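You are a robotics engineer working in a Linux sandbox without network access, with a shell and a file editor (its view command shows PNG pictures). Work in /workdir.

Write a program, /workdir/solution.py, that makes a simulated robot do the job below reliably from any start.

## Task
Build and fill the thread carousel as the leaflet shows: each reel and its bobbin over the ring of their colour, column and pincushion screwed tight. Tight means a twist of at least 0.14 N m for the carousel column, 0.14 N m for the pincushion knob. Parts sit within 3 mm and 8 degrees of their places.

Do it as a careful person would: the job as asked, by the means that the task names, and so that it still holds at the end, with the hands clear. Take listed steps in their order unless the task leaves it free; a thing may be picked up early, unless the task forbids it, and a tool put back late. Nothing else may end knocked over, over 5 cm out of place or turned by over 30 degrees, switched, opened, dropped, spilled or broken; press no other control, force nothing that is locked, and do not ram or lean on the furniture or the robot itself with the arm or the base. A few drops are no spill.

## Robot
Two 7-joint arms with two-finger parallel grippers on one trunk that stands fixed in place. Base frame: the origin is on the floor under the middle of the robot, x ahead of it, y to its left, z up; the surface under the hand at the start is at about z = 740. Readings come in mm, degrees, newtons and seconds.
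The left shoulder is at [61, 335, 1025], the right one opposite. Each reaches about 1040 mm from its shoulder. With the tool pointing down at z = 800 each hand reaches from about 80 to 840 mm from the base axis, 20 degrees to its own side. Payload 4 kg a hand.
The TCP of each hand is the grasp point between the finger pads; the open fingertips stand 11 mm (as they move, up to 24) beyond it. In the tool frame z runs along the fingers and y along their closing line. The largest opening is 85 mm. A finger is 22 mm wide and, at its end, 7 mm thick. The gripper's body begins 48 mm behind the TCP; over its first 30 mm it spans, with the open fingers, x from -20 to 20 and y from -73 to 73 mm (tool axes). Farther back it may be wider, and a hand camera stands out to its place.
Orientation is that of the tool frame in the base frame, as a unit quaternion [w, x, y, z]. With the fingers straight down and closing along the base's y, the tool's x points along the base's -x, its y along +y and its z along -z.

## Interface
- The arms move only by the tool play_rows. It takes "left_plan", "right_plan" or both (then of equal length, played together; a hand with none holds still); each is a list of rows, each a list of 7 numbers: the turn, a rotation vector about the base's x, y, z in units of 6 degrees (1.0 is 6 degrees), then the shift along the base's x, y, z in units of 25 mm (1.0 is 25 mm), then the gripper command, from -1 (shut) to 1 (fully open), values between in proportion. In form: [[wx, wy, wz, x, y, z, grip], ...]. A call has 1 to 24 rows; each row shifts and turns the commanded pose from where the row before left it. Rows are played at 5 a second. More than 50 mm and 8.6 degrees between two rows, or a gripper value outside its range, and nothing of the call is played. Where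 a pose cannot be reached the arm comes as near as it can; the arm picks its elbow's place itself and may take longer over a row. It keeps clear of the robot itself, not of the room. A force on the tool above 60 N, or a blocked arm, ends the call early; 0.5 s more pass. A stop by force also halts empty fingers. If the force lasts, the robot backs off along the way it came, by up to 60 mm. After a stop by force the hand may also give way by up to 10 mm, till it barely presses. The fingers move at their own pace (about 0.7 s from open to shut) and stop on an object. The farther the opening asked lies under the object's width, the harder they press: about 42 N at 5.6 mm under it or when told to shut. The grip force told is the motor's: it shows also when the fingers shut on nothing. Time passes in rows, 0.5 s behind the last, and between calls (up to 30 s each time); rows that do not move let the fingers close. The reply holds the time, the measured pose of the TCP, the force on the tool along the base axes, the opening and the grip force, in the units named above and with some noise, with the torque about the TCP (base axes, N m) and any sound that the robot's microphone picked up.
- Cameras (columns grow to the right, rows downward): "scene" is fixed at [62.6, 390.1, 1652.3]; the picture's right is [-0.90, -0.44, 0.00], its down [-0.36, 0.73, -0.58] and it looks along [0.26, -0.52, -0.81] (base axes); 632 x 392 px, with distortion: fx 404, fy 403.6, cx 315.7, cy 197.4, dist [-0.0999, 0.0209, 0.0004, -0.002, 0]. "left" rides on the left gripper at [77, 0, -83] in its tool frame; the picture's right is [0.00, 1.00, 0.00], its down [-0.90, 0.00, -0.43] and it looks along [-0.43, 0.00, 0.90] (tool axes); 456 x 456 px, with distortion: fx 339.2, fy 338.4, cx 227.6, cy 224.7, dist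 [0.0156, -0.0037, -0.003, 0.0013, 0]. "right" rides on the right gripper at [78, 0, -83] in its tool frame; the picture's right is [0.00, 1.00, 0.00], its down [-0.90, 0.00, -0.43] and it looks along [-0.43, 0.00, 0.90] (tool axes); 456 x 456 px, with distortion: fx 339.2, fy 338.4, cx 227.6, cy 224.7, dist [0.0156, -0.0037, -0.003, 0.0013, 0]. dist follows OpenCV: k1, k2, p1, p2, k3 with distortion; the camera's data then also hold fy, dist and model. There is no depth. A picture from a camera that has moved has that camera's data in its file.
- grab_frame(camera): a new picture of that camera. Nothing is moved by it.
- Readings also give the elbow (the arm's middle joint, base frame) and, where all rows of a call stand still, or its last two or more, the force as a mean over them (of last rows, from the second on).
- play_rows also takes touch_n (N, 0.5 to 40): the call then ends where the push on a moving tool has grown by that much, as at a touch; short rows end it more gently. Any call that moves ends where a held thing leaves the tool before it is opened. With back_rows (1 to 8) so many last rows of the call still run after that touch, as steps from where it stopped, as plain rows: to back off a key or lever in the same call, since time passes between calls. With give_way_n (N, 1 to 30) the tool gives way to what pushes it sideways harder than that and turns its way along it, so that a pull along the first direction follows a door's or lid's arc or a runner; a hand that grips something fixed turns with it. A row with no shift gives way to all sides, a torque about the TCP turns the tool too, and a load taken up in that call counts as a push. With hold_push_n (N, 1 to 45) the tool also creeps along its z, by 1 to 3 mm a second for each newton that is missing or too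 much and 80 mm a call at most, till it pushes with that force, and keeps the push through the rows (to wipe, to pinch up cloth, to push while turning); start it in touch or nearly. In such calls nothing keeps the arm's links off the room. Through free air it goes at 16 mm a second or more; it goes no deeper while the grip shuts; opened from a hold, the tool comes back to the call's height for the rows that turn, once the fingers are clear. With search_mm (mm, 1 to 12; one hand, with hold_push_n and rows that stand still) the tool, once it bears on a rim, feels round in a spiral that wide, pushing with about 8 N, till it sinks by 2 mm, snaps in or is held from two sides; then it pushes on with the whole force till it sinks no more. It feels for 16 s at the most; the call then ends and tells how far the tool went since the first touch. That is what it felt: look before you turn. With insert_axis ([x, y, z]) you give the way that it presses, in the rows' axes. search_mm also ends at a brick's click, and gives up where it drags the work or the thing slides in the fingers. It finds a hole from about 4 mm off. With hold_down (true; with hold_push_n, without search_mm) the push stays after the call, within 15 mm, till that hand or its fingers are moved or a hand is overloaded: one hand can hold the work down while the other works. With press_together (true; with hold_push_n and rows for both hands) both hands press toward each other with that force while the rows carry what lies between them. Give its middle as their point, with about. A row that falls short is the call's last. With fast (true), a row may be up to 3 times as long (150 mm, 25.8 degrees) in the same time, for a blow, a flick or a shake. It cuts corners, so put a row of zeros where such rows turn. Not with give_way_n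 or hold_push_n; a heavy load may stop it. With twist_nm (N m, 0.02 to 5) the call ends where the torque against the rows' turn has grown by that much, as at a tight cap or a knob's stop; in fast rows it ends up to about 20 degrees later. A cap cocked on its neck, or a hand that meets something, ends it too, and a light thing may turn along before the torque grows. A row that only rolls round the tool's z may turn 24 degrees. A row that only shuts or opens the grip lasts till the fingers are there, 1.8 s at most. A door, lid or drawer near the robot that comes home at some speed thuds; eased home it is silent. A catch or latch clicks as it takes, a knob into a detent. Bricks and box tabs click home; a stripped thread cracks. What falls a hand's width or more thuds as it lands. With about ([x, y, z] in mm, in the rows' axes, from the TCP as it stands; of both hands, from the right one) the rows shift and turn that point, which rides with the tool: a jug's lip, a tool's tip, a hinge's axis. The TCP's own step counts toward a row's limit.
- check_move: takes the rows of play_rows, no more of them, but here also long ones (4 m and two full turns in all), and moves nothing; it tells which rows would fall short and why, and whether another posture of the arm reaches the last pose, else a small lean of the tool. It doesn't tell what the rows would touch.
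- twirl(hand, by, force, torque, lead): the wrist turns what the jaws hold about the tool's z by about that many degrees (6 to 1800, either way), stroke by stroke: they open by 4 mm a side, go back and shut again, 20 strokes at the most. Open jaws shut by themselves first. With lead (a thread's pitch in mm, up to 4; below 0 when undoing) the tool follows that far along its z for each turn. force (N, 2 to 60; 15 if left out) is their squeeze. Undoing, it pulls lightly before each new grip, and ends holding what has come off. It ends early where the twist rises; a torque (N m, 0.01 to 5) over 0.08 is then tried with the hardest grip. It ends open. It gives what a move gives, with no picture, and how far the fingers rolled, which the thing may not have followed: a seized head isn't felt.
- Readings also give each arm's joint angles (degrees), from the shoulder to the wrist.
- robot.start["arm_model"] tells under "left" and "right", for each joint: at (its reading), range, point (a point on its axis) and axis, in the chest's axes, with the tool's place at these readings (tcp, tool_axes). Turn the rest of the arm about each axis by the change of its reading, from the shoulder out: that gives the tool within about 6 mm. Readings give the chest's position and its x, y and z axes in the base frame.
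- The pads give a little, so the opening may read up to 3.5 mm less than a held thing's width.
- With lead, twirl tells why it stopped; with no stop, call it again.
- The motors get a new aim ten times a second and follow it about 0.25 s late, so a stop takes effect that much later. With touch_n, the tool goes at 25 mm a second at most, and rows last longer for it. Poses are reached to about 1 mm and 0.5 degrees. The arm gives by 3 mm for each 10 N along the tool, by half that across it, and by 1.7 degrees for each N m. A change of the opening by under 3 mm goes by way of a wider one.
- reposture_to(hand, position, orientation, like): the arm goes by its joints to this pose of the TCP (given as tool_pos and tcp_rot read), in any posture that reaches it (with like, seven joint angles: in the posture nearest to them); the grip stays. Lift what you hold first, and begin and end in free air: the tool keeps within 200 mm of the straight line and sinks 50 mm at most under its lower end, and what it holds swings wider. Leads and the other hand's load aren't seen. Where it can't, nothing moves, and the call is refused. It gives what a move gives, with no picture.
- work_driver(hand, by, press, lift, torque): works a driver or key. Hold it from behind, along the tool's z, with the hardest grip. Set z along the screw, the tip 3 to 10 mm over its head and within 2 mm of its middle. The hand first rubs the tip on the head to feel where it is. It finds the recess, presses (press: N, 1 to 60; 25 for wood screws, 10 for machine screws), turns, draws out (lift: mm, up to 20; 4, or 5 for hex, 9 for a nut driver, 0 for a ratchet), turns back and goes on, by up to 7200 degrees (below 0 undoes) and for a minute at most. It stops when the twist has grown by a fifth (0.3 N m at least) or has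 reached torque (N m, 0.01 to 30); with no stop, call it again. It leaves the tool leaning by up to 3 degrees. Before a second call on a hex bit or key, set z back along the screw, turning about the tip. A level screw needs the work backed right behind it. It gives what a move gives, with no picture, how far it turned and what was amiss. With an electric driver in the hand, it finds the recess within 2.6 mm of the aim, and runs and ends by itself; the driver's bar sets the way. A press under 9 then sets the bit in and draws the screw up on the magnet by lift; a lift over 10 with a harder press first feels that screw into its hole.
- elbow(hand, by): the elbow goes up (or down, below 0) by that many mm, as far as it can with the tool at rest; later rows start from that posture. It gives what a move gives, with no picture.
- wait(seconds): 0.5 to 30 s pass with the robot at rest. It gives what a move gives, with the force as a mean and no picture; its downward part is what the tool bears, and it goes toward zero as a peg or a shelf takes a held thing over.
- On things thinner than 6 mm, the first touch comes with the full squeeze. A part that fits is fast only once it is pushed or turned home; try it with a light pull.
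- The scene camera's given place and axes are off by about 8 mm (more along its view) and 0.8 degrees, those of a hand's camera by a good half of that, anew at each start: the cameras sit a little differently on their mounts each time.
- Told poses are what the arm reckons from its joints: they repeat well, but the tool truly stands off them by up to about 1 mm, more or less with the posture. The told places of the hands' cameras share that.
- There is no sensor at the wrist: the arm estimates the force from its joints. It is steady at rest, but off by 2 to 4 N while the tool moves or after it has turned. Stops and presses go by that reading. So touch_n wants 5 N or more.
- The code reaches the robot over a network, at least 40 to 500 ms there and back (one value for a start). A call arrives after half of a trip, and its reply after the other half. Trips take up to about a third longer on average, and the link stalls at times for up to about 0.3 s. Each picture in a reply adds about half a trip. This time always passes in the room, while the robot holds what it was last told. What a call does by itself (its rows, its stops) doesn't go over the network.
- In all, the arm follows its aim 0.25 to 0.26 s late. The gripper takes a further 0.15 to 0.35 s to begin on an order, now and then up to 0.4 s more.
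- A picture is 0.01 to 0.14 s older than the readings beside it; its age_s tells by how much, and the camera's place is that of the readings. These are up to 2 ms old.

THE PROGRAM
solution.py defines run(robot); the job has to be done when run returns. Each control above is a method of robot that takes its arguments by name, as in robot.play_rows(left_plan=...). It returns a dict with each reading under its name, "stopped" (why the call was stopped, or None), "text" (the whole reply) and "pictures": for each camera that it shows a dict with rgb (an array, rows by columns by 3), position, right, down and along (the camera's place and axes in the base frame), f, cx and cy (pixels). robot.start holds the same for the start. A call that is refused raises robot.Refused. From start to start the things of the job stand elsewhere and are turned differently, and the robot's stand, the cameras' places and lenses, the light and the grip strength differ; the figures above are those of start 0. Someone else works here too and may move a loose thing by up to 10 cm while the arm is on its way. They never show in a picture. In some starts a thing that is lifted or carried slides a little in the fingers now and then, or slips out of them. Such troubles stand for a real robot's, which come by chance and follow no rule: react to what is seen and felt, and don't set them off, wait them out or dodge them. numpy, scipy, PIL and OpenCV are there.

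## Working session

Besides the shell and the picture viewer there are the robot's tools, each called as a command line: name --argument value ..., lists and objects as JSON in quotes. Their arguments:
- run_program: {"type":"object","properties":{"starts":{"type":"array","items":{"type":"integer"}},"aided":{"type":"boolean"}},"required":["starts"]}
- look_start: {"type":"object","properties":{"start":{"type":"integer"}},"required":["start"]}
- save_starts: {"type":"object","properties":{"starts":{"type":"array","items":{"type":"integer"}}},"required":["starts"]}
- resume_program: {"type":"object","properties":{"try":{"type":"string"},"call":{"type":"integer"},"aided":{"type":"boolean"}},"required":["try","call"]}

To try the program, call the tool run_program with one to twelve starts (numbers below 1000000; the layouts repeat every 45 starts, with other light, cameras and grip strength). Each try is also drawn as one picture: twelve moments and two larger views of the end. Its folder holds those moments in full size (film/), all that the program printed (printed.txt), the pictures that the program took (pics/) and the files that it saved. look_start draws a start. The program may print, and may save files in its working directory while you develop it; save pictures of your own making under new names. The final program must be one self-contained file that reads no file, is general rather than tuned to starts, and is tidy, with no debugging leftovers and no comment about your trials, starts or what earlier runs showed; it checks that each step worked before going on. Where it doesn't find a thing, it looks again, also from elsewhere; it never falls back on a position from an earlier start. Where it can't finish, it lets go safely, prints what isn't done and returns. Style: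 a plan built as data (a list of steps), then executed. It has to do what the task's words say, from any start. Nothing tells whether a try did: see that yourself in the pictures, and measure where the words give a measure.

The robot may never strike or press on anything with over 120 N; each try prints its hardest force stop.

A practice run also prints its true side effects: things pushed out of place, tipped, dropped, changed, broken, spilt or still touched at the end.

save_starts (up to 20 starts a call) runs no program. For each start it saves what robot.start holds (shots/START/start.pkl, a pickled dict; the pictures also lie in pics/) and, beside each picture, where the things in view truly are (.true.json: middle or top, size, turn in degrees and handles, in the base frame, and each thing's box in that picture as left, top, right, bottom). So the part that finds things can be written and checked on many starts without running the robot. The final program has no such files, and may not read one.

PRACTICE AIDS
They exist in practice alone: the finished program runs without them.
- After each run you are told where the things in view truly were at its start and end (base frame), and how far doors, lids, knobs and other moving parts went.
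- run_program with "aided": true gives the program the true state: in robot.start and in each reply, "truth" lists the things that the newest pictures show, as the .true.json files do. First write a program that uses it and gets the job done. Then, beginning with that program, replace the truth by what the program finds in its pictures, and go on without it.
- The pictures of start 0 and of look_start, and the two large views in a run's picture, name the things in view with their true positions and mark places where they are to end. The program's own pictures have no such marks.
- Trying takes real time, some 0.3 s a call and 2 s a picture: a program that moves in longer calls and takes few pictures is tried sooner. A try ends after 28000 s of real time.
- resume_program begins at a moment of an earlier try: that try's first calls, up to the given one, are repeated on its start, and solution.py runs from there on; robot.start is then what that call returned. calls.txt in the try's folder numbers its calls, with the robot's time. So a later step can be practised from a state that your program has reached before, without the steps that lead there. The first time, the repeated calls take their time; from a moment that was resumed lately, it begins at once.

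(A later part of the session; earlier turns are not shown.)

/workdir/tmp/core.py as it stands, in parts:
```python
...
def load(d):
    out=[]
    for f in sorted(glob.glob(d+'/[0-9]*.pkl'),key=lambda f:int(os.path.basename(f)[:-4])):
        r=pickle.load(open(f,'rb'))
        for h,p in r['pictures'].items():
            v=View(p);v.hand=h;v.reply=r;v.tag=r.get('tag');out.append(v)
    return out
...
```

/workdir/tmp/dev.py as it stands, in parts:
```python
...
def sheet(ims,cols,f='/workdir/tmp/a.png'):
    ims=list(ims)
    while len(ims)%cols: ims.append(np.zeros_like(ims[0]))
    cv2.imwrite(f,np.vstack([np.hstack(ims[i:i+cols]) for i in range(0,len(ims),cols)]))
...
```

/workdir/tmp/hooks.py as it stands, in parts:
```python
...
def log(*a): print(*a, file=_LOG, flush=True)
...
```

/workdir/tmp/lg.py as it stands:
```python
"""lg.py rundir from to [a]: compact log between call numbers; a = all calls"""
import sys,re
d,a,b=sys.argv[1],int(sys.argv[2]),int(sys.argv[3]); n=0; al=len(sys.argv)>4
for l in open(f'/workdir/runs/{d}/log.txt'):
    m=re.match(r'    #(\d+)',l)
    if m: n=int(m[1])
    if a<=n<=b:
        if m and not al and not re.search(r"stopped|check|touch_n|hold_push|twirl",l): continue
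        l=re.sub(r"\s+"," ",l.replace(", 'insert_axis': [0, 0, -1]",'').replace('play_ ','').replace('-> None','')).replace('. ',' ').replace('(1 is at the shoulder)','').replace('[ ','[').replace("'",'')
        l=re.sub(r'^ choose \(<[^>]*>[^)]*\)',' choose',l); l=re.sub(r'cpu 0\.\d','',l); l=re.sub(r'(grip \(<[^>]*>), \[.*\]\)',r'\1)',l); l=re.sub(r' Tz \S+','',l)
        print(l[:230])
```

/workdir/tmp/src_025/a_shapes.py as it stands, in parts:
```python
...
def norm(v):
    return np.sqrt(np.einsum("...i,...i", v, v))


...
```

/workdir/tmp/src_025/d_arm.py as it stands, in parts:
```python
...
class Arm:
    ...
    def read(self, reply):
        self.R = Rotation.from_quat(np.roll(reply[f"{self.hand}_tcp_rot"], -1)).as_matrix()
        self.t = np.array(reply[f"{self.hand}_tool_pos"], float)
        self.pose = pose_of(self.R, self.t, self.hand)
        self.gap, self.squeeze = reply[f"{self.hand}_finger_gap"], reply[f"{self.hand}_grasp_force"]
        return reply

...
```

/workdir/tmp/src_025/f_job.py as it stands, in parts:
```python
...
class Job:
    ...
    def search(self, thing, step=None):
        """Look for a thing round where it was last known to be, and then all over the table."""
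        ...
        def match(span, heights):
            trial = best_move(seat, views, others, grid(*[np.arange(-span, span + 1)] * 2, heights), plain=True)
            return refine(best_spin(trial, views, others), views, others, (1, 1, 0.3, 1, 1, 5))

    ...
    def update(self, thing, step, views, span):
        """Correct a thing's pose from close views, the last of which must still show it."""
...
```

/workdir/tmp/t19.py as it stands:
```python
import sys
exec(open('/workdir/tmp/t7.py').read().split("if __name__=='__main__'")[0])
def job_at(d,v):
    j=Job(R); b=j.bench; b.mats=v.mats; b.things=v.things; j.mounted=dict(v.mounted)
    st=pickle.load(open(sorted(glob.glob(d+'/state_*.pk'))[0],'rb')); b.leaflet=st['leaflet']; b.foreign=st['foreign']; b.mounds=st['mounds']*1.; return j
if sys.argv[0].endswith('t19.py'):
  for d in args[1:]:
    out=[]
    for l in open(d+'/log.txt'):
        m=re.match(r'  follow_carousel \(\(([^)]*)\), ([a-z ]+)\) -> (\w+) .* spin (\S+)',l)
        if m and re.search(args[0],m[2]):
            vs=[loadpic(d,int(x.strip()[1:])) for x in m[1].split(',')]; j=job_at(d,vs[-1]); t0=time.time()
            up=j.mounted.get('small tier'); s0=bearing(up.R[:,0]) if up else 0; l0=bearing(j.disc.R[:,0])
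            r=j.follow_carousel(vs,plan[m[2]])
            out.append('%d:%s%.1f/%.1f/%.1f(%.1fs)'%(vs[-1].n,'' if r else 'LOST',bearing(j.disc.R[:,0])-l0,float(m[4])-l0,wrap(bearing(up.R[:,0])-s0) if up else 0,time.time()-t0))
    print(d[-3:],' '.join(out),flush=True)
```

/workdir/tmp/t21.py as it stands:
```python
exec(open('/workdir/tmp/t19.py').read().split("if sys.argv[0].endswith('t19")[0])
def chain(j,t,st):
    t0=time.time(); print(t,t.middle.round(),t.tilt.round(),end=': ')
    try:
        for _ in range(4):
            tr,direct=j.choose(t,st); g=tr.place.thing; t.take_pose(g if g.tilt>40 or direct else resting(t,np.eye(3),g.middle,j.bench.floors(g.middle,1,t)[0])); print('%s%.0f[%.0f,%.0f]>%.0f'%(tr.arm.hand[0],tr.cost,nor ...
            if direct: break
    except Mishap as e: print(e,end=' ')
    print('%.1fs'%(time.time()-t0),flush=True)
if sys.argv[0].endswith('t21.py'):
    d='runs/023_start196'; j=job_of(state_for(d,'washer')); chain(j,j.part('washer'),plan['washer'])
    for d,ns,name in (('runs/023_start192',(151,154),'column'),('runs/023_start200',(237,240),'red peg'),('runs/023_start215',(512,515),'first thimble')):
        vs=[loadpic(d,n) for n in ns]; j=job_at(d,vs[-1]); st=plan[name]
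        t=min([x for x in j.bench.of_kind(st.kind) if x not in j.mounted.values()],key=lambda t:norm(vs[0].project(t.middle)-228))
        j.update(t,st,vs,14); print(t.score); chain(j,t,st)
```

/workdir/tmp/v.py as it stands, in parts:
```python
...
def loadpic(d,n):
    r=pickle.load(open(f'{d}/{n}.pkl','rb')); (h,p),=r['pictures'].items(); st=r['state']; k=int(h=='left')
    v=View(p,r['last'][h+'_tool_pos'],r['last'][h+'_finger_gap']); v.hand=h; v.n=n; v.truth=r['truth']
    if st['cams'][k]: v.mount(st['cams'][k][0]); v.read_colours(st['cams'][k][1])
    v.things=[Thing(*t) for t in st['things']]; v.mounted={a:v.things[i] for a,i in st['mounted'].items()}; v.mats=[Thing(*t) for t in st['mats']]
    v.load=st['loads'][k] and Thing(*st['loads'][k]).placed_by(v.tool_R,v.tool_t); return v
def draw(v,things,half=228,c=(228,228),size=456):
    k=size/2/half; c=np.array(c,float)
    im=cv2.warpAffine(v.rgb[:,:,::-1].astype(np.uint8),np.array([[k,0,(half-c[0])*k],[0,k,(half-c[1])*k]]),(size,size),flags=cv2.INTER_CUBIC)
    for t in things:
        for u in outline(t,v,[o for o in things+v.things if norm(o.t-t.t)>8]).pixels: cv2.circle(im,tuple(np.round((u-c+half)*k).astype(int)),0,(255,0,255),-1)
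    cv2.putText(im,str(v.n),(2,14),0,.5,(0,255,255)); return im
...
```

```bash
cd /workdir; grep -n "==\|DROP\|!\|FAILED" runs/025_start247/log.txt | cut -c1-170 | awk 'NR>14' | head -70
```

```text
460:  ! update (<blue reel [263.7 236.  756.2] tilt 92.8 s 0.56>, blue reel, (v498), 18) Mishap('the blue reel is not where it was')
489:  ! update (<blue reel [478.8 162.8 788.7] tilt 59.9 s 0.52>, blue reel, (v545), 18) Mishap('the blue reel is not where it was')
518:  ! update (<blue reel [390.   17.3 752.9] tilt 86.4 s 0.64>, blue reel, (v592), 18) Mishap('the blue reel is not where it was')
544:  ! search (<blue reel [390.   17.3 752.9] tilt 86.4 s 0.64>, blue reel) Mishap('the blue reel is not to be found')
571:  ! update (<blue reel [480.2 162.4 788.8] tilt 59.7 s 0.51>, blue reel, (v681), 18) Mishap('the blue reel is not where it was')
600:  ! update (<blue reel [340.   15.2 754.7] tilt 90.0 s 0.58>, blue reel, (v728), 18) Mishap('the blue reel is not where it was')
626:  ! search (<blue reel [340.   15.2 754.7] tilt 90.0 s 0.58>, blue reel) Mishap('the blue reel is not to be found')
653:  ! update (<blue reel [480.1 160.6 794. ] tilt 65.5 s 0.56>, blue reel, (v817), 18) Mishap('the blue reel is not where it was')
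682:  ! update (<blue reel [390.9  21.2 754.2] tilt 89.2 s 0.57>, blue reel, (v864), 18) Mishap('the blue reel is not where it was')
708:  ! search (<blue reel [390.9  21.2 754.2] tilt 89.2 s 0.57>, blue reel) Mishap('the blue reel is not to be found')
735:  ! update (<blue reel [479.5 161.1 792.7] tilt 66.3 s 0.55>, blue reel, (v953), 18) Mishap('the blue reel is not where it was')
764:  ! update (<blue reel [391.5  20.9 753.6] tilt 87.7 s 0.68>, blue reel, (v1000), 18) Mishap('the blue reel is not where it was')
768:FAILED the blue reel could not be fitted
769:== red reel after call 1002 at 2333s
795:== yellow reel after call 1025 at 2378s
816:  DROP yellow reel [427.9  62.7 900.1]
818:  ! insert (right, yellow reel, [0. 0. 0.]) Mishap('drop')
849:  ! search (<yellow reel [428.1  62.8 873.2] tilt 0.1 s 1.10>, yellow reel) Mishap('the yellow reel is not to be found')
921:== green bobbin after call 1181 at 2743s
940:  DROP green bobbin [506.8 105.9 899. ]
1018:== blue bobbin after call 1292 at 2965s
1036:  DROP blue bobbin [421.6  83.3 944.4]
1068:  ! search (<blue bobbin [421.8  83.1 938.9] tilt 0.5 s 1.04>, blue bobbin) Mishap('the blue bobbin is not to be found')
1092:  ! search (<blue bobbin [421.8  83.1 938.9] tilt 0.5 s 1.04>, blue bobbin) Mishap('the blue bobbin is not to be found')
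1119:  ! update (<blue bobbin [783.1 -96.6 749.2] tilt 78.9 s 0.55>, blue bobbin, (v1445), 18) Mishap('the blue bobbin is not where it was')
1148:  ! update (<blue bobbin [783.9 -97.7 749. ] tilt 77.9 s 0.52>, blue bobbin, (v1492), 18) Mishap('the blue bobbin is not where it was')
1177:  ! update (<blue bobbin [783.3 -91.9 749.5] tilt 82.5 s 0.50>, blue bobbin, (v1539), 18) Mishap('the blue bobbin is not where it was')
1218:  ! grip (<blue bobbin [427.6  62.9 780.1] tilt 20.9 s 0.59>, [left cost 25.3 pick [426.9  66.8 805.   -6.8  -1.2 -79.9] 24.2 place [466.5 175.7 856.9  14.   -0.  -9
1228:  ! update (<blue bobbin [427.6  62.9 780.1] tilt 20.9 s 0.59>, blue bobbin, (v1605), 18) Mishap('the blue bobbin is not where it was')
1254:  ! search (<blue bobbin [427.6  62.9 780.1] tilt 20.9 s 0.59>, blue bobbin) Mishap('the blue bobbin is not to be found')
1278:  ! search (<blue bobbin [427.6  62.9 780.1] tilt 20.9 s 0.59>, blue bobbin) Mishap('the blue bobbin is not to be found')
1302:  ! search (<blue bobbin [427.6  62.9 780.1] tilt 20.9 s 0.59>, blue bobbin) Mishap('the blue bobbin is not to be found')
1326:  ! search (<blue bobbin [427.6  62.9 780.1] tilt 20.9 s 0.59>, blue bobbin) Mishap('the blue bobbin is not to be found')
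1350:  ! search (<blue bobbin [427.6  62.9 780.1] tilt 20.9 s 0.59>, blue bobbin) Mishap('the blue bobbin is not to be found')
1377:  ! update (<blue bobbin [783.4 -87.4 748.7] tilt 76.9 s 0.62>, blue bobbin, (v1862), 18) Mishap('the blue bobbin is not where it was')
1381:FAILED the blue bobbin could not be fitted
1382:== red bobbin after call 1864 at 4195s
1397:  DROP red bobbin [385.2  90.5 898.6]
1466:  ! insert (left, red bobbin, [1.3 0.  0. ]) Mishap('the left hand did not get where it should')
1484:== yellow bobbin after call 1980 at 4419s
1536:== small tier after call 2027 at 4498s
1556:  DROP small tier [504.9 223.7 945.2]
1593:== knob after call 2086 at 4606s
1612:  DROP knob [676.8 294.4 902.1]
1658:== first thimble after call 2146 at 4899s
1686:== second thimble after call 2171 at 4948s
1703:  DROP thimble [499.7 210.8 955. ]
1743:  ! update (<thimble [ 501.4 -163.5  757.1] tilt 94.6 s 0.99>, second thimble, (v2224, v2227), 5) Mishap('the thimble is not where it was')
1755:  ! update (<thimble [ 501.2 -163.4  757.2] tilt 93.9 s 0.98>, second thimble, (v2238, v2241), 5) Mishap('the thimble is not where it was')
1767:  ! update (<thimble [ 501.3 -163.   757.1] tilt 93.9 s 0.99>, second thimble, (v2252, v2255), 5) Mishap('the thimble is not where it was')
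1779:  ! update (<thimble [ 501.5 -163.8  757.2] tilt 94.4 s 0.99>, second thimble, (v2266, v2269), 5) Mishap('the thimble is not where it was')
1791:  ! update (<thimble [ 501.8 -162.7  757.7] tilt 94.0 s 0.99>, second thimble, (v2280, v2283), 5) Mishap('the thimble is not where it was')
1803:  ! update (<thimble [ 501.8 -163.6  758. ] tilt 95.1 s 0.99>, second thimble, (v2294, v2297), 5) Mishap('the thimble is not where it was')
1815:  ! update (<thimble [ 501.6 -163.6  757.4] tilt 94.4 s 0.99>, second thimble, (v2308, v2311), 5) Mishap('the thimble is not where it was')
1827:  ! update (<thimble [ 501.4 -163.4  756.9] tilt 94.1 s 0.98>, second thimble, (v2322, v2325), 5) Mishap('the thimble is not where it was')
1839:  ! update (<thimble [ 501.4 -163.5  757.1] tilt 94.4 s 0.99>, second thimble, (v2336, v2339), 5) Mishap('the thimble is not where it was')
1851:  ! update (<thimble [ 501.2 -163.2  757. ] tilt 94.1 s 0.99>, second thimble, (v2350, v2353), 5) Mishap('the thimble is not where it was')
1863:  ! update (<thimble [ 501.3 -163.4  756.9] tilt 94.0 s 0.99>, second thimble, (v2364, v2367), 5) Mishap('the thimble is not where it was')
1875:  ! update (<thimble [ 501.3 -163.6  757.2] tilt 94.0 s 0.99>, second thimble, (v2378, v2381), 5) Mishap('the thimble is not where it was')
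1879:FAILED the second thimble could not be fitted
1880:== third thimble after call 2383 at 5635s
1896:  DROP thimble [624.9 177.5 960.7]
1937:  ! review ((washer, large tier, column, green peg, blue peg, red peg, yellow peg, green reel, blue reel, red reel, yellow reel, green bobbin, blue bobbin, red bobbi
```

```bash
cd /workdir; python3 tmp/lg.py 025_start247 2210 2228 a | cut -c1-200; grep -n "DROP\|!\|FAILED" runs/025_start240/log.txt | cut -c1-190 | head -12;  grep -n "DROP\|!\|FAILED" runs/025_start243/log.txt | cut -c1-120 | head -12; python3 tmp/v.py runs/025_start247 2224 2227 2227b
```

```text
 #2210 5086s l n1 [535.9, 195.8, 771.0] F [0.9, 0.6, 0.3] g 19.7 17.7 
 grip (<thimble [536.8 190 749.5] tilt 94.4 s 0.90>) <thimble [-0.6 -0 22.3] tilt 90.6 s 0.90>  
 #2211 5088s l {touch_n: 14} n5 [535.7, 195.9, 790.8] F [0.7, -1.2, -0.6] g 19.7 17.6 
 #2213 5094s l n22 [500.7, -165.8, 810.8] F [-1.9, -1.9, 0.0] g 19.7 18.3 
 check_load ((v2214)) <thimble [-0.6 -0 22.3] tilt 90.6 s 0.90>[-57.3 0 -0.6]  
 #2215 5095s l n3 [501.3, -163.9, 789.1] F [-0.2, -1.9, 0.6] g 19.7 18.4 
 #2216 5097s l {touch_n: 5} n3 [500.4, -165.6, 781.0] F [-0.2, -0.1, 4.0] g 19.7 18.6 
 #2217 5099s l n1 [500.5, -165.6, 781.1] F [0.8, 0.3, 0.0] g 27.5 0.0 
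 #2218 5101s l n4 [499.9, -164.8, 810.2] F [0.9, 0.7, -0.6] g 27.5 0.1 
 choose -> ([right cost 12.2 pick [493.8 -140.5 774.5 -39.1 -8.5 102.3] 1.5 place [516.8 371.7 774.3 50 -0 90 ] 2.3], False) cpu 12.1 
 #2219 5119s l n23 [330.6, 502.1, 1039.9] F [-0.6, 0.1, -2.0] g 27.5 0.0 
 #2220 5121s repos l n0 [329.7, 502.4, 1039.6] F [-0.9, 0.8, -0.8] g 27.5 0.1 
 #2222 5125s r n11 [492.0, -158.3, 825.0] F [1.1, 1.8, 0.3] g 27.3 0.1 
 #2223 5127s r n1 [491.2, -157.2, 824.4] F [0.7, 1.7, 0.1] g 85.3 0.0 
 update (<thimble [501.4 -163.5 757.1] tilt 94.6 s 0.99>, second thimble, (v2224), 18) ERR [-0.4 -0.6 -1.9] tilt 95/94  
 choose -> ([right cost 14.2 pick [495.2 -136.8 774.4 -43.5 -10.1 103 ] 1.8 place [561.8 288.8 774.6 48.3 12.9 105 ] 2.4], False) cpu 8.5 
 #2226 5141s r n16 [495.2, -136.2, 805.8] F [-1.1, 1.1, -1.1] g 85.3 0.1 
 ! update (<thimble [501.4 -163.5 757.1] tilt 94.6 s 0.99>, second thimble, (v2224, v2227), 5) Mishap(the thimble is not where it was) 
 #2228 5146s r n20 [329.1, -502.2, 1039.7] F [1.6, 3.4, 0.3] g 85.3 0.1 
58:  DROP washer [ 387.1 -162.4  854.4]
200:  DROP peg [505.1 101.5 902.8]
258:  DROP peg [501.6  65.1 858.3]
343:  DROP peg [586.3  90.4 845. ]
363:  ! update (<peg [420.7 222.9 750.1] tilt 90.0 s 0.92>, yellow peg, (v356), 18) Mishap('the peg is not where it was')
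401:  ! grip (<peg [486.7 157.9 778.7] tilt 0.0 s 0.62>, [left cost 2.6 pick [491.3 159.2 864.5   1.8  -6.8  15. ] 1.3 place [590.6  93.2 853.7   1.8  -6.8  15. ] 0.1]) Mishap('the fingers m
411:  ! update (<peg [486.7 157.9 778.7] tilt 0.0 s 0.62>, yellow peg, (v419), 18) Mishap('the peg is not where it was')
438:  ! choose (<peg [451.6 123.8 768. ] tilt 135.7 s 0.75>, yellow peg) Mishap('there is no way to take the peg')
447:  ! update (<peg [505.1  -1.9 748. ] tilt 0.0 s 0.78>, yellow peg, (v474), 18) Mishap('the peg is not where it was')
458:  ! update (<peg [571.9 241.9 740. ] tilt 0.0 s 0.82>, yellow peg, (v487), 18) Mishap('the peg is not where it was')
469:  ! update (<peg [436.6 111.3 740. ] tilt 0.0 s 0.90>, yellow peg, (v500), 18) Mishap('the peg is not where it was')
501:  ! update (<peg [453.9 137.8 740. ] tilt 0.0 s 0.55>, yellow peg, (v547, v550), 5) Mishap('the peg is not where it was')
59:  DROP washer [546.6 160.7 853.7]
332:  DROP peg [605.  135.1 832.4]
334:  ! insert (right, yellow peg, [0. 0. 0.]) Mishap('drop')
385:  ! grip (<peg [ 666.7 -361.9  743. ] tilt 90.0 s 0.79>, [right cost 20.7 pick [ 726.4 -362.   765.    -0.    -0.   
411:  ! grip (<peg [ 723.  -361.6  743. ] tilt 90.0 s 0.86>, [right cost 13.3 pick [ 724.7 -361.6  765.     0.     0.   
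431:  ! grip (<peg [ 790.5 -368.5  743. ] tilt 90.0 s 0.75>, [right cost 40.9 pick [ 766.2 -368.4  765.    -0.    -0.   
454:  ! grip (<peg [ 753.9 -365.   743. ] tilt 90.0 s 0.75>, [right cost 24.2 pick [ 729.4 -364.3  765.     0.     0.   
477:  ! grip (<peg [ 732.8 -362.   743. ] tilt 90.0 s 0.72>, [right cost 25.3 pick [ 730.5 -362.   765.    -0.    -0.   
496:  ! grip (<peg [ 776.1 -362.6  743. ] tilt 90.0 s 0.72>, [right cost 10.6 pick [ 705.  -361.7  765.    -0.    -0.   
519:  ! grip (<peg [ 734.7 -362.3  743. ] tilt 90.0 s 0.78>, [right cost 34.8 pick [ 732.4 -362.3  765.     0.     0.   
538:  ! grip (<peg [ 784.6 -361.9  743. ] tilt 90.0 s 0.78>, [right cost 10.6 pick [ 713.6 -361.8  765.    -0.    -0.   
561:  ! grip (<peg [ 814.4 -363.9  743. ] tilt 90.0 s 0.75>, [right cost 17.2 pick [ 728.1 -361.9  765.     0.     0.   
```

View /workdir/tmp/a.png

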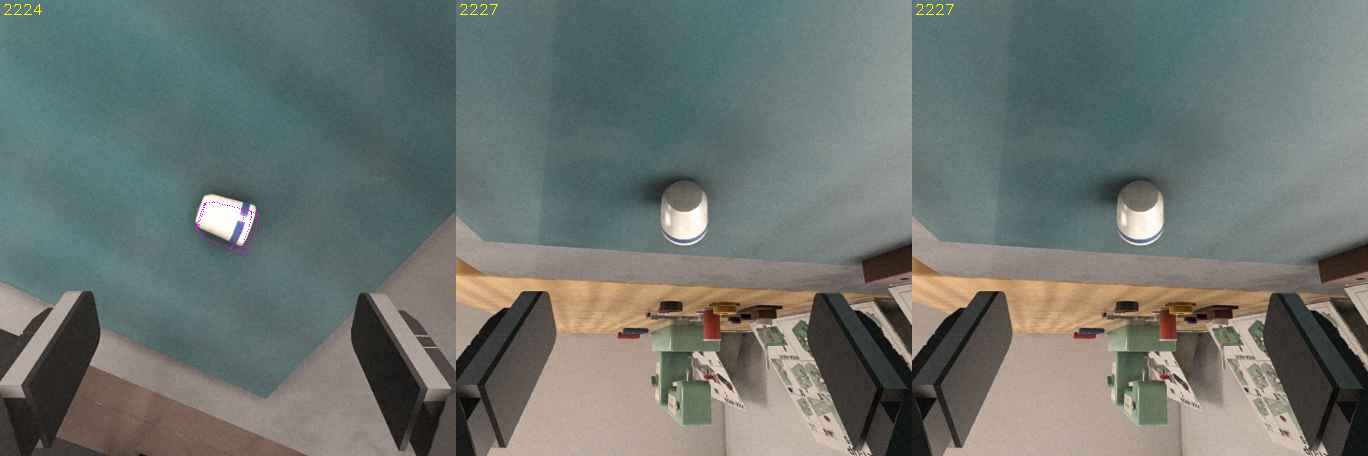

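```bash
cd /workdir; cat > tmp/tr.py <<'E'
"""tr.py rundir key from to: truth history of things whose name holds key"""
import pickle,glob,re,sys
d='/workdir/runs/'+sys.argv[1]; last={}
for n in sorted(int(re.findall(r'(\d+)\.pkl',f)[0]) for f in glob.glob(d+'/[0-9]*.pkl')):
    if not int(sys.argv[3])<=n<=int(sys.argv[4]): continue
    r=pickle.load(open(f'{d}/{n}.pkl','rb'))
    p=[([round(v) for v in x['centre']],round(x['tilt']),x.get('yaw')) for x in r['truth'] if sys.argv[2] in x['name'] and 'centre' in x]
    new=[x for x in p if not any(max(abs(a-b) for a,b in zip(x[0],k))<4 for k in last)]
    if new: print(n,new)
    last.update({tuple(x[0]):1 for x in new})
E
python3 tmp/tr.py 025_start243 "reel peg" 0 500;  python3 tmp/lg.py 025_start243 300 400 | grep -v choose | cut -c1-200 | head -40; python3 tmp/tr.py 025_start240 "reel peg" 300 900;  python3 tmp/lg.py 025_start240 335 425 | grep -v "choose\|^ #" | cut -c1-200
```

```text
4 [([609, 17, 791], 0, -90.0), ([609, -43, 791], 0, -90.0), ([609, -103, 791], 0, -90.0), ([609, -163, 791], 0, -90.0)]
141 [([570, 221, 843], 1, -55.0)]
249 [([574, 218, 810], 0, -121.0)]
265 [([491, 190, 849], 1, -65.0)]
284 [([493, 189, 810], 0, -120.0)]
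299 [([522, 106, 845], 0, 9.0)]
317 [([522, 106, 810], 0, -45.0)]
332 [([605, 137, 849], 0, -95.0)]
379 [([604, -192, 791], 4, -115.0)]
 follow_carousel ((v299, v302), red peg) -> True <large tier [549.2 161.2 764.9] tilt 0.4 s 0.89>[0.2 0.4] spin 64.2 cpu 1.0 
 #304 676s r {touch_n: 6} n7 [524.1, 106.1, 857.8] F [-0.4, -0.5, 0.8] g 5.6 39.7 stopped in row 7 (right hand): TOUCH 
 #305 679s r {hold_push_n: 8} n10 [524.2, 105.1, 857.5] F [-0.5, -0.4, 7.5] g 5.6 39.1 
 insert (right, red peg, [0 0 0.]) -> False off [1.7 0.2 7.2]  
 follow_carousel ((v309, v312), red peg) -> True <large tier [549.2 161.5 764.9] tilt 0.4 s 0.89>[0.2 0.4] spin 64.4  
 #314 693s r {touch_n: 6} n7 [522.9, 105.8, 847.3] F [-0.7, -0.1, 1.1] g 5.6 38.6 
 insert (right, red peg, [0 0 0.]) -> True off [0.1 -0.3 -3 ]  
 follow_carousel ((v317), red peg) -> True <large tier [549.1 161.5 764.9] tilt 0.4 s 0.89>[0.2 0.4] spin 65.0  
 is_seated (right, <peg [522.9 105.3 768.7] tilt 0.4 s 0.76>, red peg) -> True ERR [1.2 -0.7 0.7] tilt 0/0 cpu 1.0 
== yellow peg after call 317 at 696s 
 update (<peg [609.2 -164.8 748.7] tilt 0.0 s 1.06>, yellow peg, (v321), 18) ERR [0.2 -1.8 -0.3] tilt 0/0  
 update (<peg [609.3 -164.7 748.7] tilt 0.0 s 1.16>, yellow peg, (v321, v324), 5) ERR [0.3 -1.7 -0.3] tilt 0/0  
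 #327 713s r {touch_n: 7} n8 [608.5, -167.7, 829.2] F [0.1, 0.5, 0.1] g 14.0 0.0 
 grip (<peg [609.3 -164.7 748.7] tilt 0.0 s 1.16>) <peg [-6.6 0 80.5] tilt 173.1 s 1.16>  
 #329 716s r {touch_n: 14} n5 [608.6, -167.0, 849.3] F [1.0, 0.3, 0.1] g 5.2 39.4 
 follow_carousel ((v332, v335), yellow peg) -> True <large tier [549 161.9 764.9] tilt 0.4 s 0.89>[0.2 0.4] spin 65.1  
 DROP peg [605 135.1 832.4] 
 ! insert (right, yellow peg, [0 0 0.]) Mishap(drop) 
 #341 737s r {touch_n: 6} n11 [609.2, -166.7, 851.8] F [-0.7, -0.7, 0.5] g 5.2 39.4 stopped in row 8 (right hand): TOUCH 
 recover (<peg [609.9 -163.3 771.1] tilt 0.3 s 1.16>)  
 update (<peg [611.2 -160.7 771.1] tilt 0.3 s 0.84>, yellow peg, (v349), 18) ERR [2.2 4.1 22.1] tilt 0/4  
 update (<peg [609.9 -164.8 771.1] tilt 0.3 s 0.87>, yellow peg, (v349, v352), 5) ERR [1 0 22.1] tilt 0/4  
 #355 764s r {touch_n: 7} n7 [608.5, -167.5, 851.9] F [0.1, 0.4, 0.5] g 14.0 0.1 
 grip (<peg [609.9 -164.8 771.1] tilt 0.3 s 0.87>) <peg [-6.9 -0 80.8] tilt 173.2 s 0.87>  
 #357 767s r {touch_n: 14} n5 [608.5, -167.2, 872.9] F [-0.7, -0.3, 0.4] g 0.0 32.9 
 #358 768s r n1 [608.5, -167.2, 872.7] F [-0.6, -0.4, -0.1] g 0.0 33.9 stopped in row 1 (right hand): the held thing left the tool 
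 recover (<peg [609.8 -164.6 791.6] tilt 0.2 s 0.87>)  
 search (<peg [658.2 -359.2 743 ] tilt 90.0 s 0.88>, yellow peg) cpu 1.5 
 follow_carousel ((v372, v375), yellow peg) -> True <large tier [549.9 161.3 764.9] tilt 0.4 s 0.89>[0.2 0.4] spin 64.8  
 update (<peg [672.1 -364.5 743 ] tilt 90.0 s 0.70>, yellow peg, (v379), 18)  
 update (<peg [635.9 -361.7 743 ] tilt 90.0 s 0.73>, yellow peg, (v379, v382), 5) cpu 3.0 
 update (<peg [666.7 -361.9 743 ] tilt 90.0 s 0.79>, yellow peg, (v379, v382, v385), 5) cpu 2.1 
 #388 828s r {touch_n: 7} n3 [726.5, -362.6, 765.0] F [0.3, -0.7, -0.9] g 14.0 0.0 
 ! grip (<peg [666.7 -361.9 743 ] tilt 90.0 s 0.79>) Mishap(the fingers missed the peg) 
 recover (<peg [666.7 -361.9 743 ] tilt 90.0 s 0.79>)  
 follow_carousel ((v398, v401), yellow peg) -> True <large tier [549.2 161.4 764.9] tilt 0.4 s 0.89>[0.2 0.4] spin 64.7  
307 [([565, 173, 810], 4, -44.0), ([480, 154, 810], 0, -15.0), ([501, 69, 834], 180, 151.0), ([609, -212, 791], 0, -90.0)]
312 [([501, 70, 810], 180, 151.0)]
329 [([587, 91, 843], 0, 170.0)]
341 [([543, 85, 782], 90, -90.0)]
719 [([561, 180, 810], 5, -46.0)]
786 [([477, 160, 810], 6, -46.0)]
 recover (<peg [586.3 90.5 802.9] tilt 0.2 s 1.12>)  
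 search (<peg [420.7 222.9 750.1] tilt 90.0 s 0.92>, yellow peg) cpu 1.7 
 follow_carousel ((v350, v353), yellow peg) -> True <large tier [532.6 123.6 764.7] tilt 0.3 s 1.05>[0 -0.3] spin 59.3  
 ! update (<peg [420.7 222.9 750.1] tilt 90.0 s 0.92>, yellow peg, (v356), 18) Mishap(the peg is not where it was) 
 recover (<peg [420.7 222.9 750.1] tilt 90.0 s 0.92>)  
 search (<peg [476.9 155.7 778.7] tilt 0.0 s 0.73>, yellow peg) cpu 24.0 
 update (<peg [487.1 158.5 778.7] tilt 0.0 s 0.61>, yellow peg, (v403), 18) ERR [6.1 2.5 10.7] tilt 0/3  
 update (<peg [486.7 157.9 778.7] tilt 0.0 s 0.62>, yellow peg, (v403, v406), 5) ERR [5.7 1.9 10.7] tilt 0/3 cpu 1.2 
 ! grip (<peg [486.7 157.9 778.7] tilt 0.0 s 0.62>) Mishap(the fingers missed the peg) 
 recover (<peg [486.7 157.9 778.7] tilt 0.0 s 0.62>)  
 ! update (<peg [486.7 157.9 778.7] tilt 0.0 s 0.62>, yellow peg, (v419), 18) Mishap(the peg is not where it was) 
 recover (<peg [486.7 157.9 778.7] tilt 0.0 s 0.62>)  
```

```bash
cd /workdir; ls runs/025_start240/3[3-6]?.pkl runs/025_start243/3[56]?.pkl; cat > tmp/t23.py <<'E'
exec(open('/workdir/tmp/t19.py').read().split("if sys.argv[0].endswith('t19")[0])
ims=[]
for d,ns,nx in (('runs/025_start240',(344,347),350),('runs/025_start243',(365,368),372)):
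    al=sorted(int(os.path.basename(x)[:-4]) for x in glob.glob(d+'/[0-9]*.pkl')); ns=[n for n in al if n<nx][-2:]
    w=loadpic(d,nx)
    for n in ns: v=loadpic(d,n); ims.append(draw(v,[t for t in w.things if t.kind=='peg'],size=600))
sheet(ims,2)
E
python3 tmp/t23.py
```

```text
runs/025_start240/341.pkl
runs/025_start240/344.pkl
runs/025_start240/350.pkl
runs/025_start240/353.pkl
runs/025_start240/356.pkl
runs/025_start240/361.pkl
runs/025_start240/364.pkl
runs/025_start240/368.pkl
runs/025_start243/352.pkl
runs/025_start243/366.pkl
runs/025_start243/369.pkl
```

View /workdir/tmp/a.png

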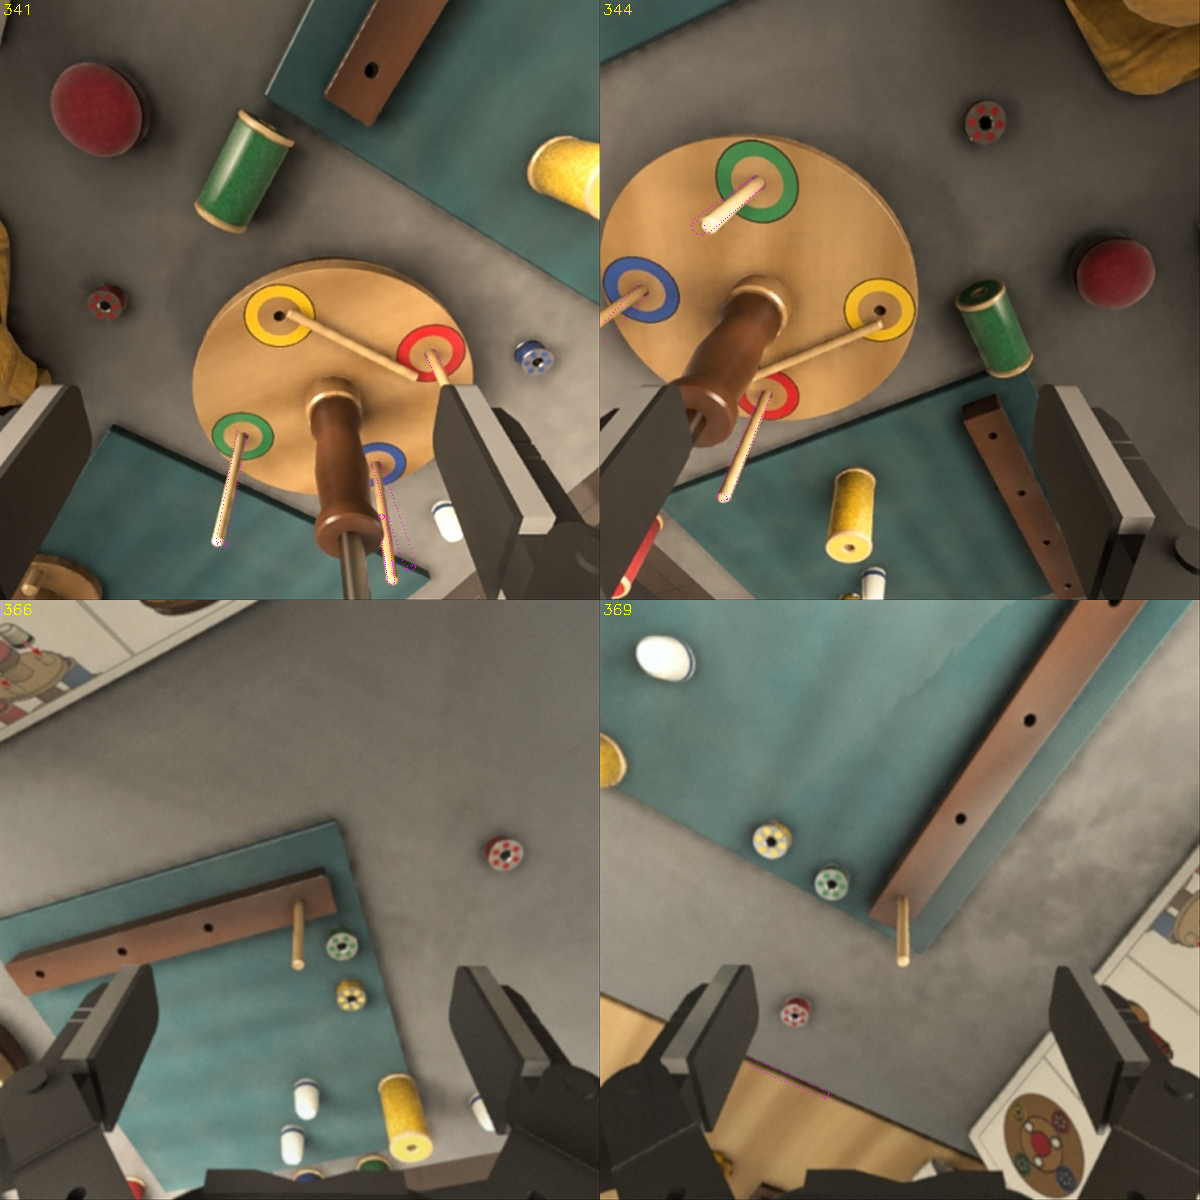

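```bash
cd /workdir; cat > tmp/t24.py <<'E'
import pickle,glob,re,sys,numpy as np
for d in sorted(glob.glob('/workdir/runs/02[0-5]_start*')):
    last={}; out=[]
    fs=sorted(int(re.findall(r'(\d+)\.pkl',f)[0]) for f in glob.glob(d+'/[0-9]*.pkl'))
    first=None
    for n in fs:
        r=pickle.load(open(f'{d}/{n}.pkl','rb'))
        for x in r['truth']:
            if 'centre' not in x or re.search('reel peg|thimble',x['name']): continue
            k=x['name']; c=np.array(x['centre'])
            if k in last and 8<np.linalg.norm(c-last[k])<110 and abs(c[2]-last[k][2])<10 and c[2]<800 and not re.search('cotton|bobbin',k): out.append(f'{n}:{k[-14:]} {np.linalg.norm(c-last[k]):.0f}')
            last[k]=c
    print(d[-12:],out)
print(last.keys())
E
python3 tmp/t24.py; grep -h "real\|slipped" runs/02[3-5]_start*/printed.txt | sort | uniq -c | sort -rn | head -30
```

```text
s/020_start9 []
s/021_start2 []
s/021_start3 []
s/021_start9 ['58:bearing washer 30']
s/022_start0 []
023_start181 []
023_start183 []
023_start186 []
023_start189 []
023_start192 []
023_start194 []
023_start196 []
023_start200 []
023_start208 []
023_start211 []
023_start215 []
023_start217 []
024_start241 []
024_start245 []
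025_start229 ['42:bearing washer 89']
025_start233 ['55:bearing washer 14']
025_start235 []
025_start236 []
025_start240 ['58:bearing washer 61']
025_start242 ['913: carousel tier 14']
025_start243 []
025_start247 ['90: carousel tier 70']
025_start248 ['66:carousel foot 71']
025_start250 []
025_start252 ['58:bearing washer 91', '708: carousel tier 51']
025_start255 []
dict_keys(['carousel foot', 'nylon bearing washer', 'large carousel tier', 'small carousel tier', 'cotton reel', 'steel bobbin'])
      3 red peg: the peg slipped out of the fingers
      2 yellow peg: the peg slipped out of the fingers
      2 washer: the washer slipped out of the fingers
      1 red reel: the red reel slipped out of the fingers
      1 large tier: the large tier slipped out of the fingers
      1 knob: the knob slipped out of the fingers
      1 green bobbin: the green bobbin slipped out of the fingers
      1 first thimble: the thimble slipped out of the fingers
      1 column: the column slipped out of the fingers
```

```bash
cd /workdir; cat > tmp/t24.py <<'E'
import pickle,glob,re,sys,numpy as np
for d in sorted(glob.glob('/workdir/runs/02[0-5]_start*')):
    seen=[]; out=[]
    fs=sorted(int(re.findall(r'(\d+)\.pkl',f)[0]) for f in glob.glob(d+'/[0-9]*.pkl'))
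    for n in fs:
        r=pickle.load(open(f'{d}/{n}.pkl','rb'))
        for x in r['truth']:
            if 'reel peg' in x['name'] and abs(x['centre'][2]-791)<2:
                c=np.array(x['centre'])
                if not any(np.linalg.norm(c-s)<7 for s in seen):
                    seen.append(c)
                    if n>40: out.append((n,c.round().tolist()))
    if out: print(d[-12:],out)
E
python3 tmp/t24.py; grep -h "not where it was" runs/02[1-3]_start*/printed.txt | sort | uniq -c | sort -rn; ls runs/025_start243; tail -5 runs/025_start243/printed.txt; python3 tmp/lg.py 025_start243 355 366 a | cut -c1-200
```

```text
025_start243 [(379, [604.0, -192.0, 791.0])]
      3 column: the column is not where it was
      1 yellow reel: the yellow reel is not where it was
      1 yellow peg: the peg is not where it was
      1 yellow peg: the carousel is not where it was
      1 red bobbin: the red bobbin is not where it was
      1 knob: the knob is not where it was
      1 green reel: the green reel is not where it was
      1 green reel: the carousel is not where it was
      1 green bobbin: the green bobbin is not where it was
      1 first thimble: the thimble is not where it was
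      1 first thimble: the carousel is not where it was
10.pkl
100.pkl
103.pkl
111.pkl
114.pkl
12.pkl
126.pkl
130.pkl
133.pkl
14.pkl
141.pkl
144.pkl
151.pkl
154.pkl
16.pkl
161.pkl
164.pkl
171.pkl
174.pkl
18.pkl
181.pkl
184.pkl
191.pkl
194.pkl
201.pkl
204.pkl
21.pkl
211.pkl
214.pkl
221.pkl
224.pkl
23.pkl
231.pkl
234.pkl
241.pkl
244.pkl
249.pkl
25.pkl
254.pkl
257.pkl
265.pkl
268.pkl
27.pkl
275.pkl
278.pkl
284.pkl
288.pkl
29.pkl
291.pkl
299.pkl
302.pkl
309.pkl
31.pkl
312.pkl
317.pkl
321.pkl
324.pkl
33.pkl
332.pkl
335.pkl
349.pkl
35.pkl
352.pkl
366.pkl
369.pkl
372.pkl
375.pkl
379.pkl
382.pkl
385.pkl
39.pkl
398.pkl
4.pkl
401.pkl
405.pkl
408.pkl
411.pkl
42.pkl
424.pkl
428.pkl
441.pkl
444.pkl
448.pkl
451.pkl
464.pkl
467.pkl
471.pkl
474.pkl
487.pkl
490.pkl
50.pkl
503.pkl
507.pkl
510.pkl
523.pkl
526.pkl
539.pkl
543.pkl
546.pkl
559.pkl
562.pkl
575.pkl
579.pkl
582.pkl
595.pkl
598.pkl
6.pkl
611.pkl
614.pkl
62.pkl
631.pkl
634.pkl
637.pkl
640.pkl
649.pkl
65.pkl
659.pkl
662.pkl
670.pkl
673.pkl
678.pkl
68.pkl
682.pkl
685.pkl
693.pkl
696.pkl
701.pkl
707.pkl
71.pkl
710.pkl
718.pkl
721.pkl
726.pkl
732.pkl
738.pkl
74.pkl
741.pkl
744.pkl
760.pkl
763.pkl
766.pkl
769.pkl
77.pkl
777.pkl
785.pkl
788.pkl
796.pkl
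799.pkl
8.pkl
80.pkl
804.pkl
810.pkl
813.pkl
821.pkl
83.pkl
833.pkl
836.pkl
842.pkl
845.pkl
848.pkl
851.pkl
859.pkl
870.pkl
873.pkl
879.pkl
882.pkl
887.pkl
890.pkl
893.pkl
91.pkl
96.pkl
calls.txt
film
film.png
log.txt
pics
printed.txt
solution.py
state_126.pk
state_249.pk
state_284.pk
state_317.pk
state_36.pk
state_607.pk
state_678.pk
state_701.pk
state_71.pk
state_726.pk
state_804.pk
state_845.pk
state_96.pk
  File "solution.py", line 1553, in follow_carousel
    base, disc = self.mounted[step.base], self.disc
                 ~~~~~~~~~~~~^^^^^^^^^^^
KeyError: 'small tier'

 #355 764s r {touch_n: 7} n7 [608.5, -167.5, 851.9] F [0.1, 0.4, 0.5] g 14.0 0.1 
 #356 766s r n1 [608.4, -167.3, 852.2] F [0.2, 0.3, 0.1] g 5.2 39.3 
 grip (<peg [609.9 -164.8 771.1] tilt 0.3 s 0.87>) <peg [-6.9 -0 80.8] tilt 173.2 s 0.87>  
 #357 767s r {touch_n: 14} n5 [608.5, -167.2, 872.9] F [-0.7, -0.3, 0.4] g 0.0 32.9 
 #358 768s r n1 [608.5, -167.2, 872.7] F [-0.6, -0.4, -0.1] g 0.0 33.9 stopped in row 1 (right hand): the held thing left the tool 
 #359 770s r n1 [608.5, -167.2, 872.7] F [-0.4, -0.3, 0.0] g 14.0 0.2 
 #360 772s r n5 [609.0, -167.5, 913.6] F [0.7, 0.8, -1.4] g 14.0 0.0 
 #361 776s r n11 [330.2, -502.1, 1039.8] F [0.2, -0.4, -0.7] g 14.0 0.0 
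 #362 778s repos r n0 [330.2, -502.1, 1039.8] F [0.0, -0.4, -0.7] g 14.0 0.0 
 recover (<peg [609.8 -164.6 791.6] tilt 0.2 s 0.87>)  
 #364 782s r n12 [646.7, -177.9, 915.6] F [-1.3, -0.2, -0.9] g 14.0 0.2 
 #365 785s r n1 [646.8, -178.0, 915.8] F [-1.4, -0.3, -1.0] g 85.2 0.1 
```

```bash
cd /workdir; cat > tmp/t25.py <<'E'
exec(open('/workdir/tmp/t21.py').read().split("if sys.argv[0].endswith('t21")[0])
def case(d):
    n=0; last=None
    for l in open(d+'/log.txt'):
        m=re.match(r'    #(\d+)',l)
        if m: n=int(m[1])
        m=re.match(r'  update \(.*?>, ([a-z ]+), \(([^)]*)\)',l)
        if m: last=[int(x.strip()[1:]) for x in m[2].split(',')]
        m=re.match(r'  ! choose \(<([a-z ]+) \[([^\]]*)\] tilt (\S+) s \S+>, ([a-z ]+).*no way to take',l)
        if m: yield n,m[4],np.array(m[2].split(),float),float(m[3])
if sys.argv[0].endswith('t25.py'):
  ims=[]
  for s in (233,235,236,242):
    d=f'runs/025_start{s}'; cs=list(case(d)); print(s,[(c[0],c[1],c[2].round().tolist(),c[3]) for c in cs[:4]],len(cs))
    n,name,p,tilt=cs[0]; al=sorted(int(os.path.basename(x)[:-4]) for x in glob.glob(d+'/[0-9]*.pkl'))
    ns=[k for k in al if k<=n+1][-2:]; vs=[loadpic(d,k) for k in ns]
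    ims+=[draw(v,[],size=400) for v in vs]
  sheet(ims,4)
E
python3 tmp/t25.py
```

```text
233 [(229, 'blue peg', [704.0, -187.0, 743.0], 90.2), (237, 'blue peg', [704.0, -187.0, 743.0], 89.7), (245, 'blue peg', [703.0, -188.0, 743.0], 90.0), (253, 'blue peg', [704.0, -187.0, 744.0], 91.0)] 13
235 [(143, 'green peg', [486.0, -145.0, 743.0], 90.0), (151, 'green peg', [486.0, -145.0, 743.0], 90.0), (159, 'green peg', [486.0, -145.0, 743.0], 90.0), (167, 'green peg', [486.0, -146.0, 743.0], 90.0)] 13
236 [(946, 'red bobbin', [489.0, -89.0, 750.0], 90.0), (992, 'red bobbin', [489.0, -89.0, 750.0], 90.0), (997, 'red bobbin', [488.0, -89.0, 750.0], 90.0), (1005, 'red bobbin', [489.0, -89.0, 750.0], 90.0)] 13
242 [(184, 'column', [610.0, -165.0, 792.0], 115.5), (226, 'column', [611.0, -166.0, 794.0], 115.5), (920, 'small tier', [605.0, 58.0, 778.0], 129.6), (928, 'small tier', [605.0, 58.0, 778.0], 128.9)] 13
```

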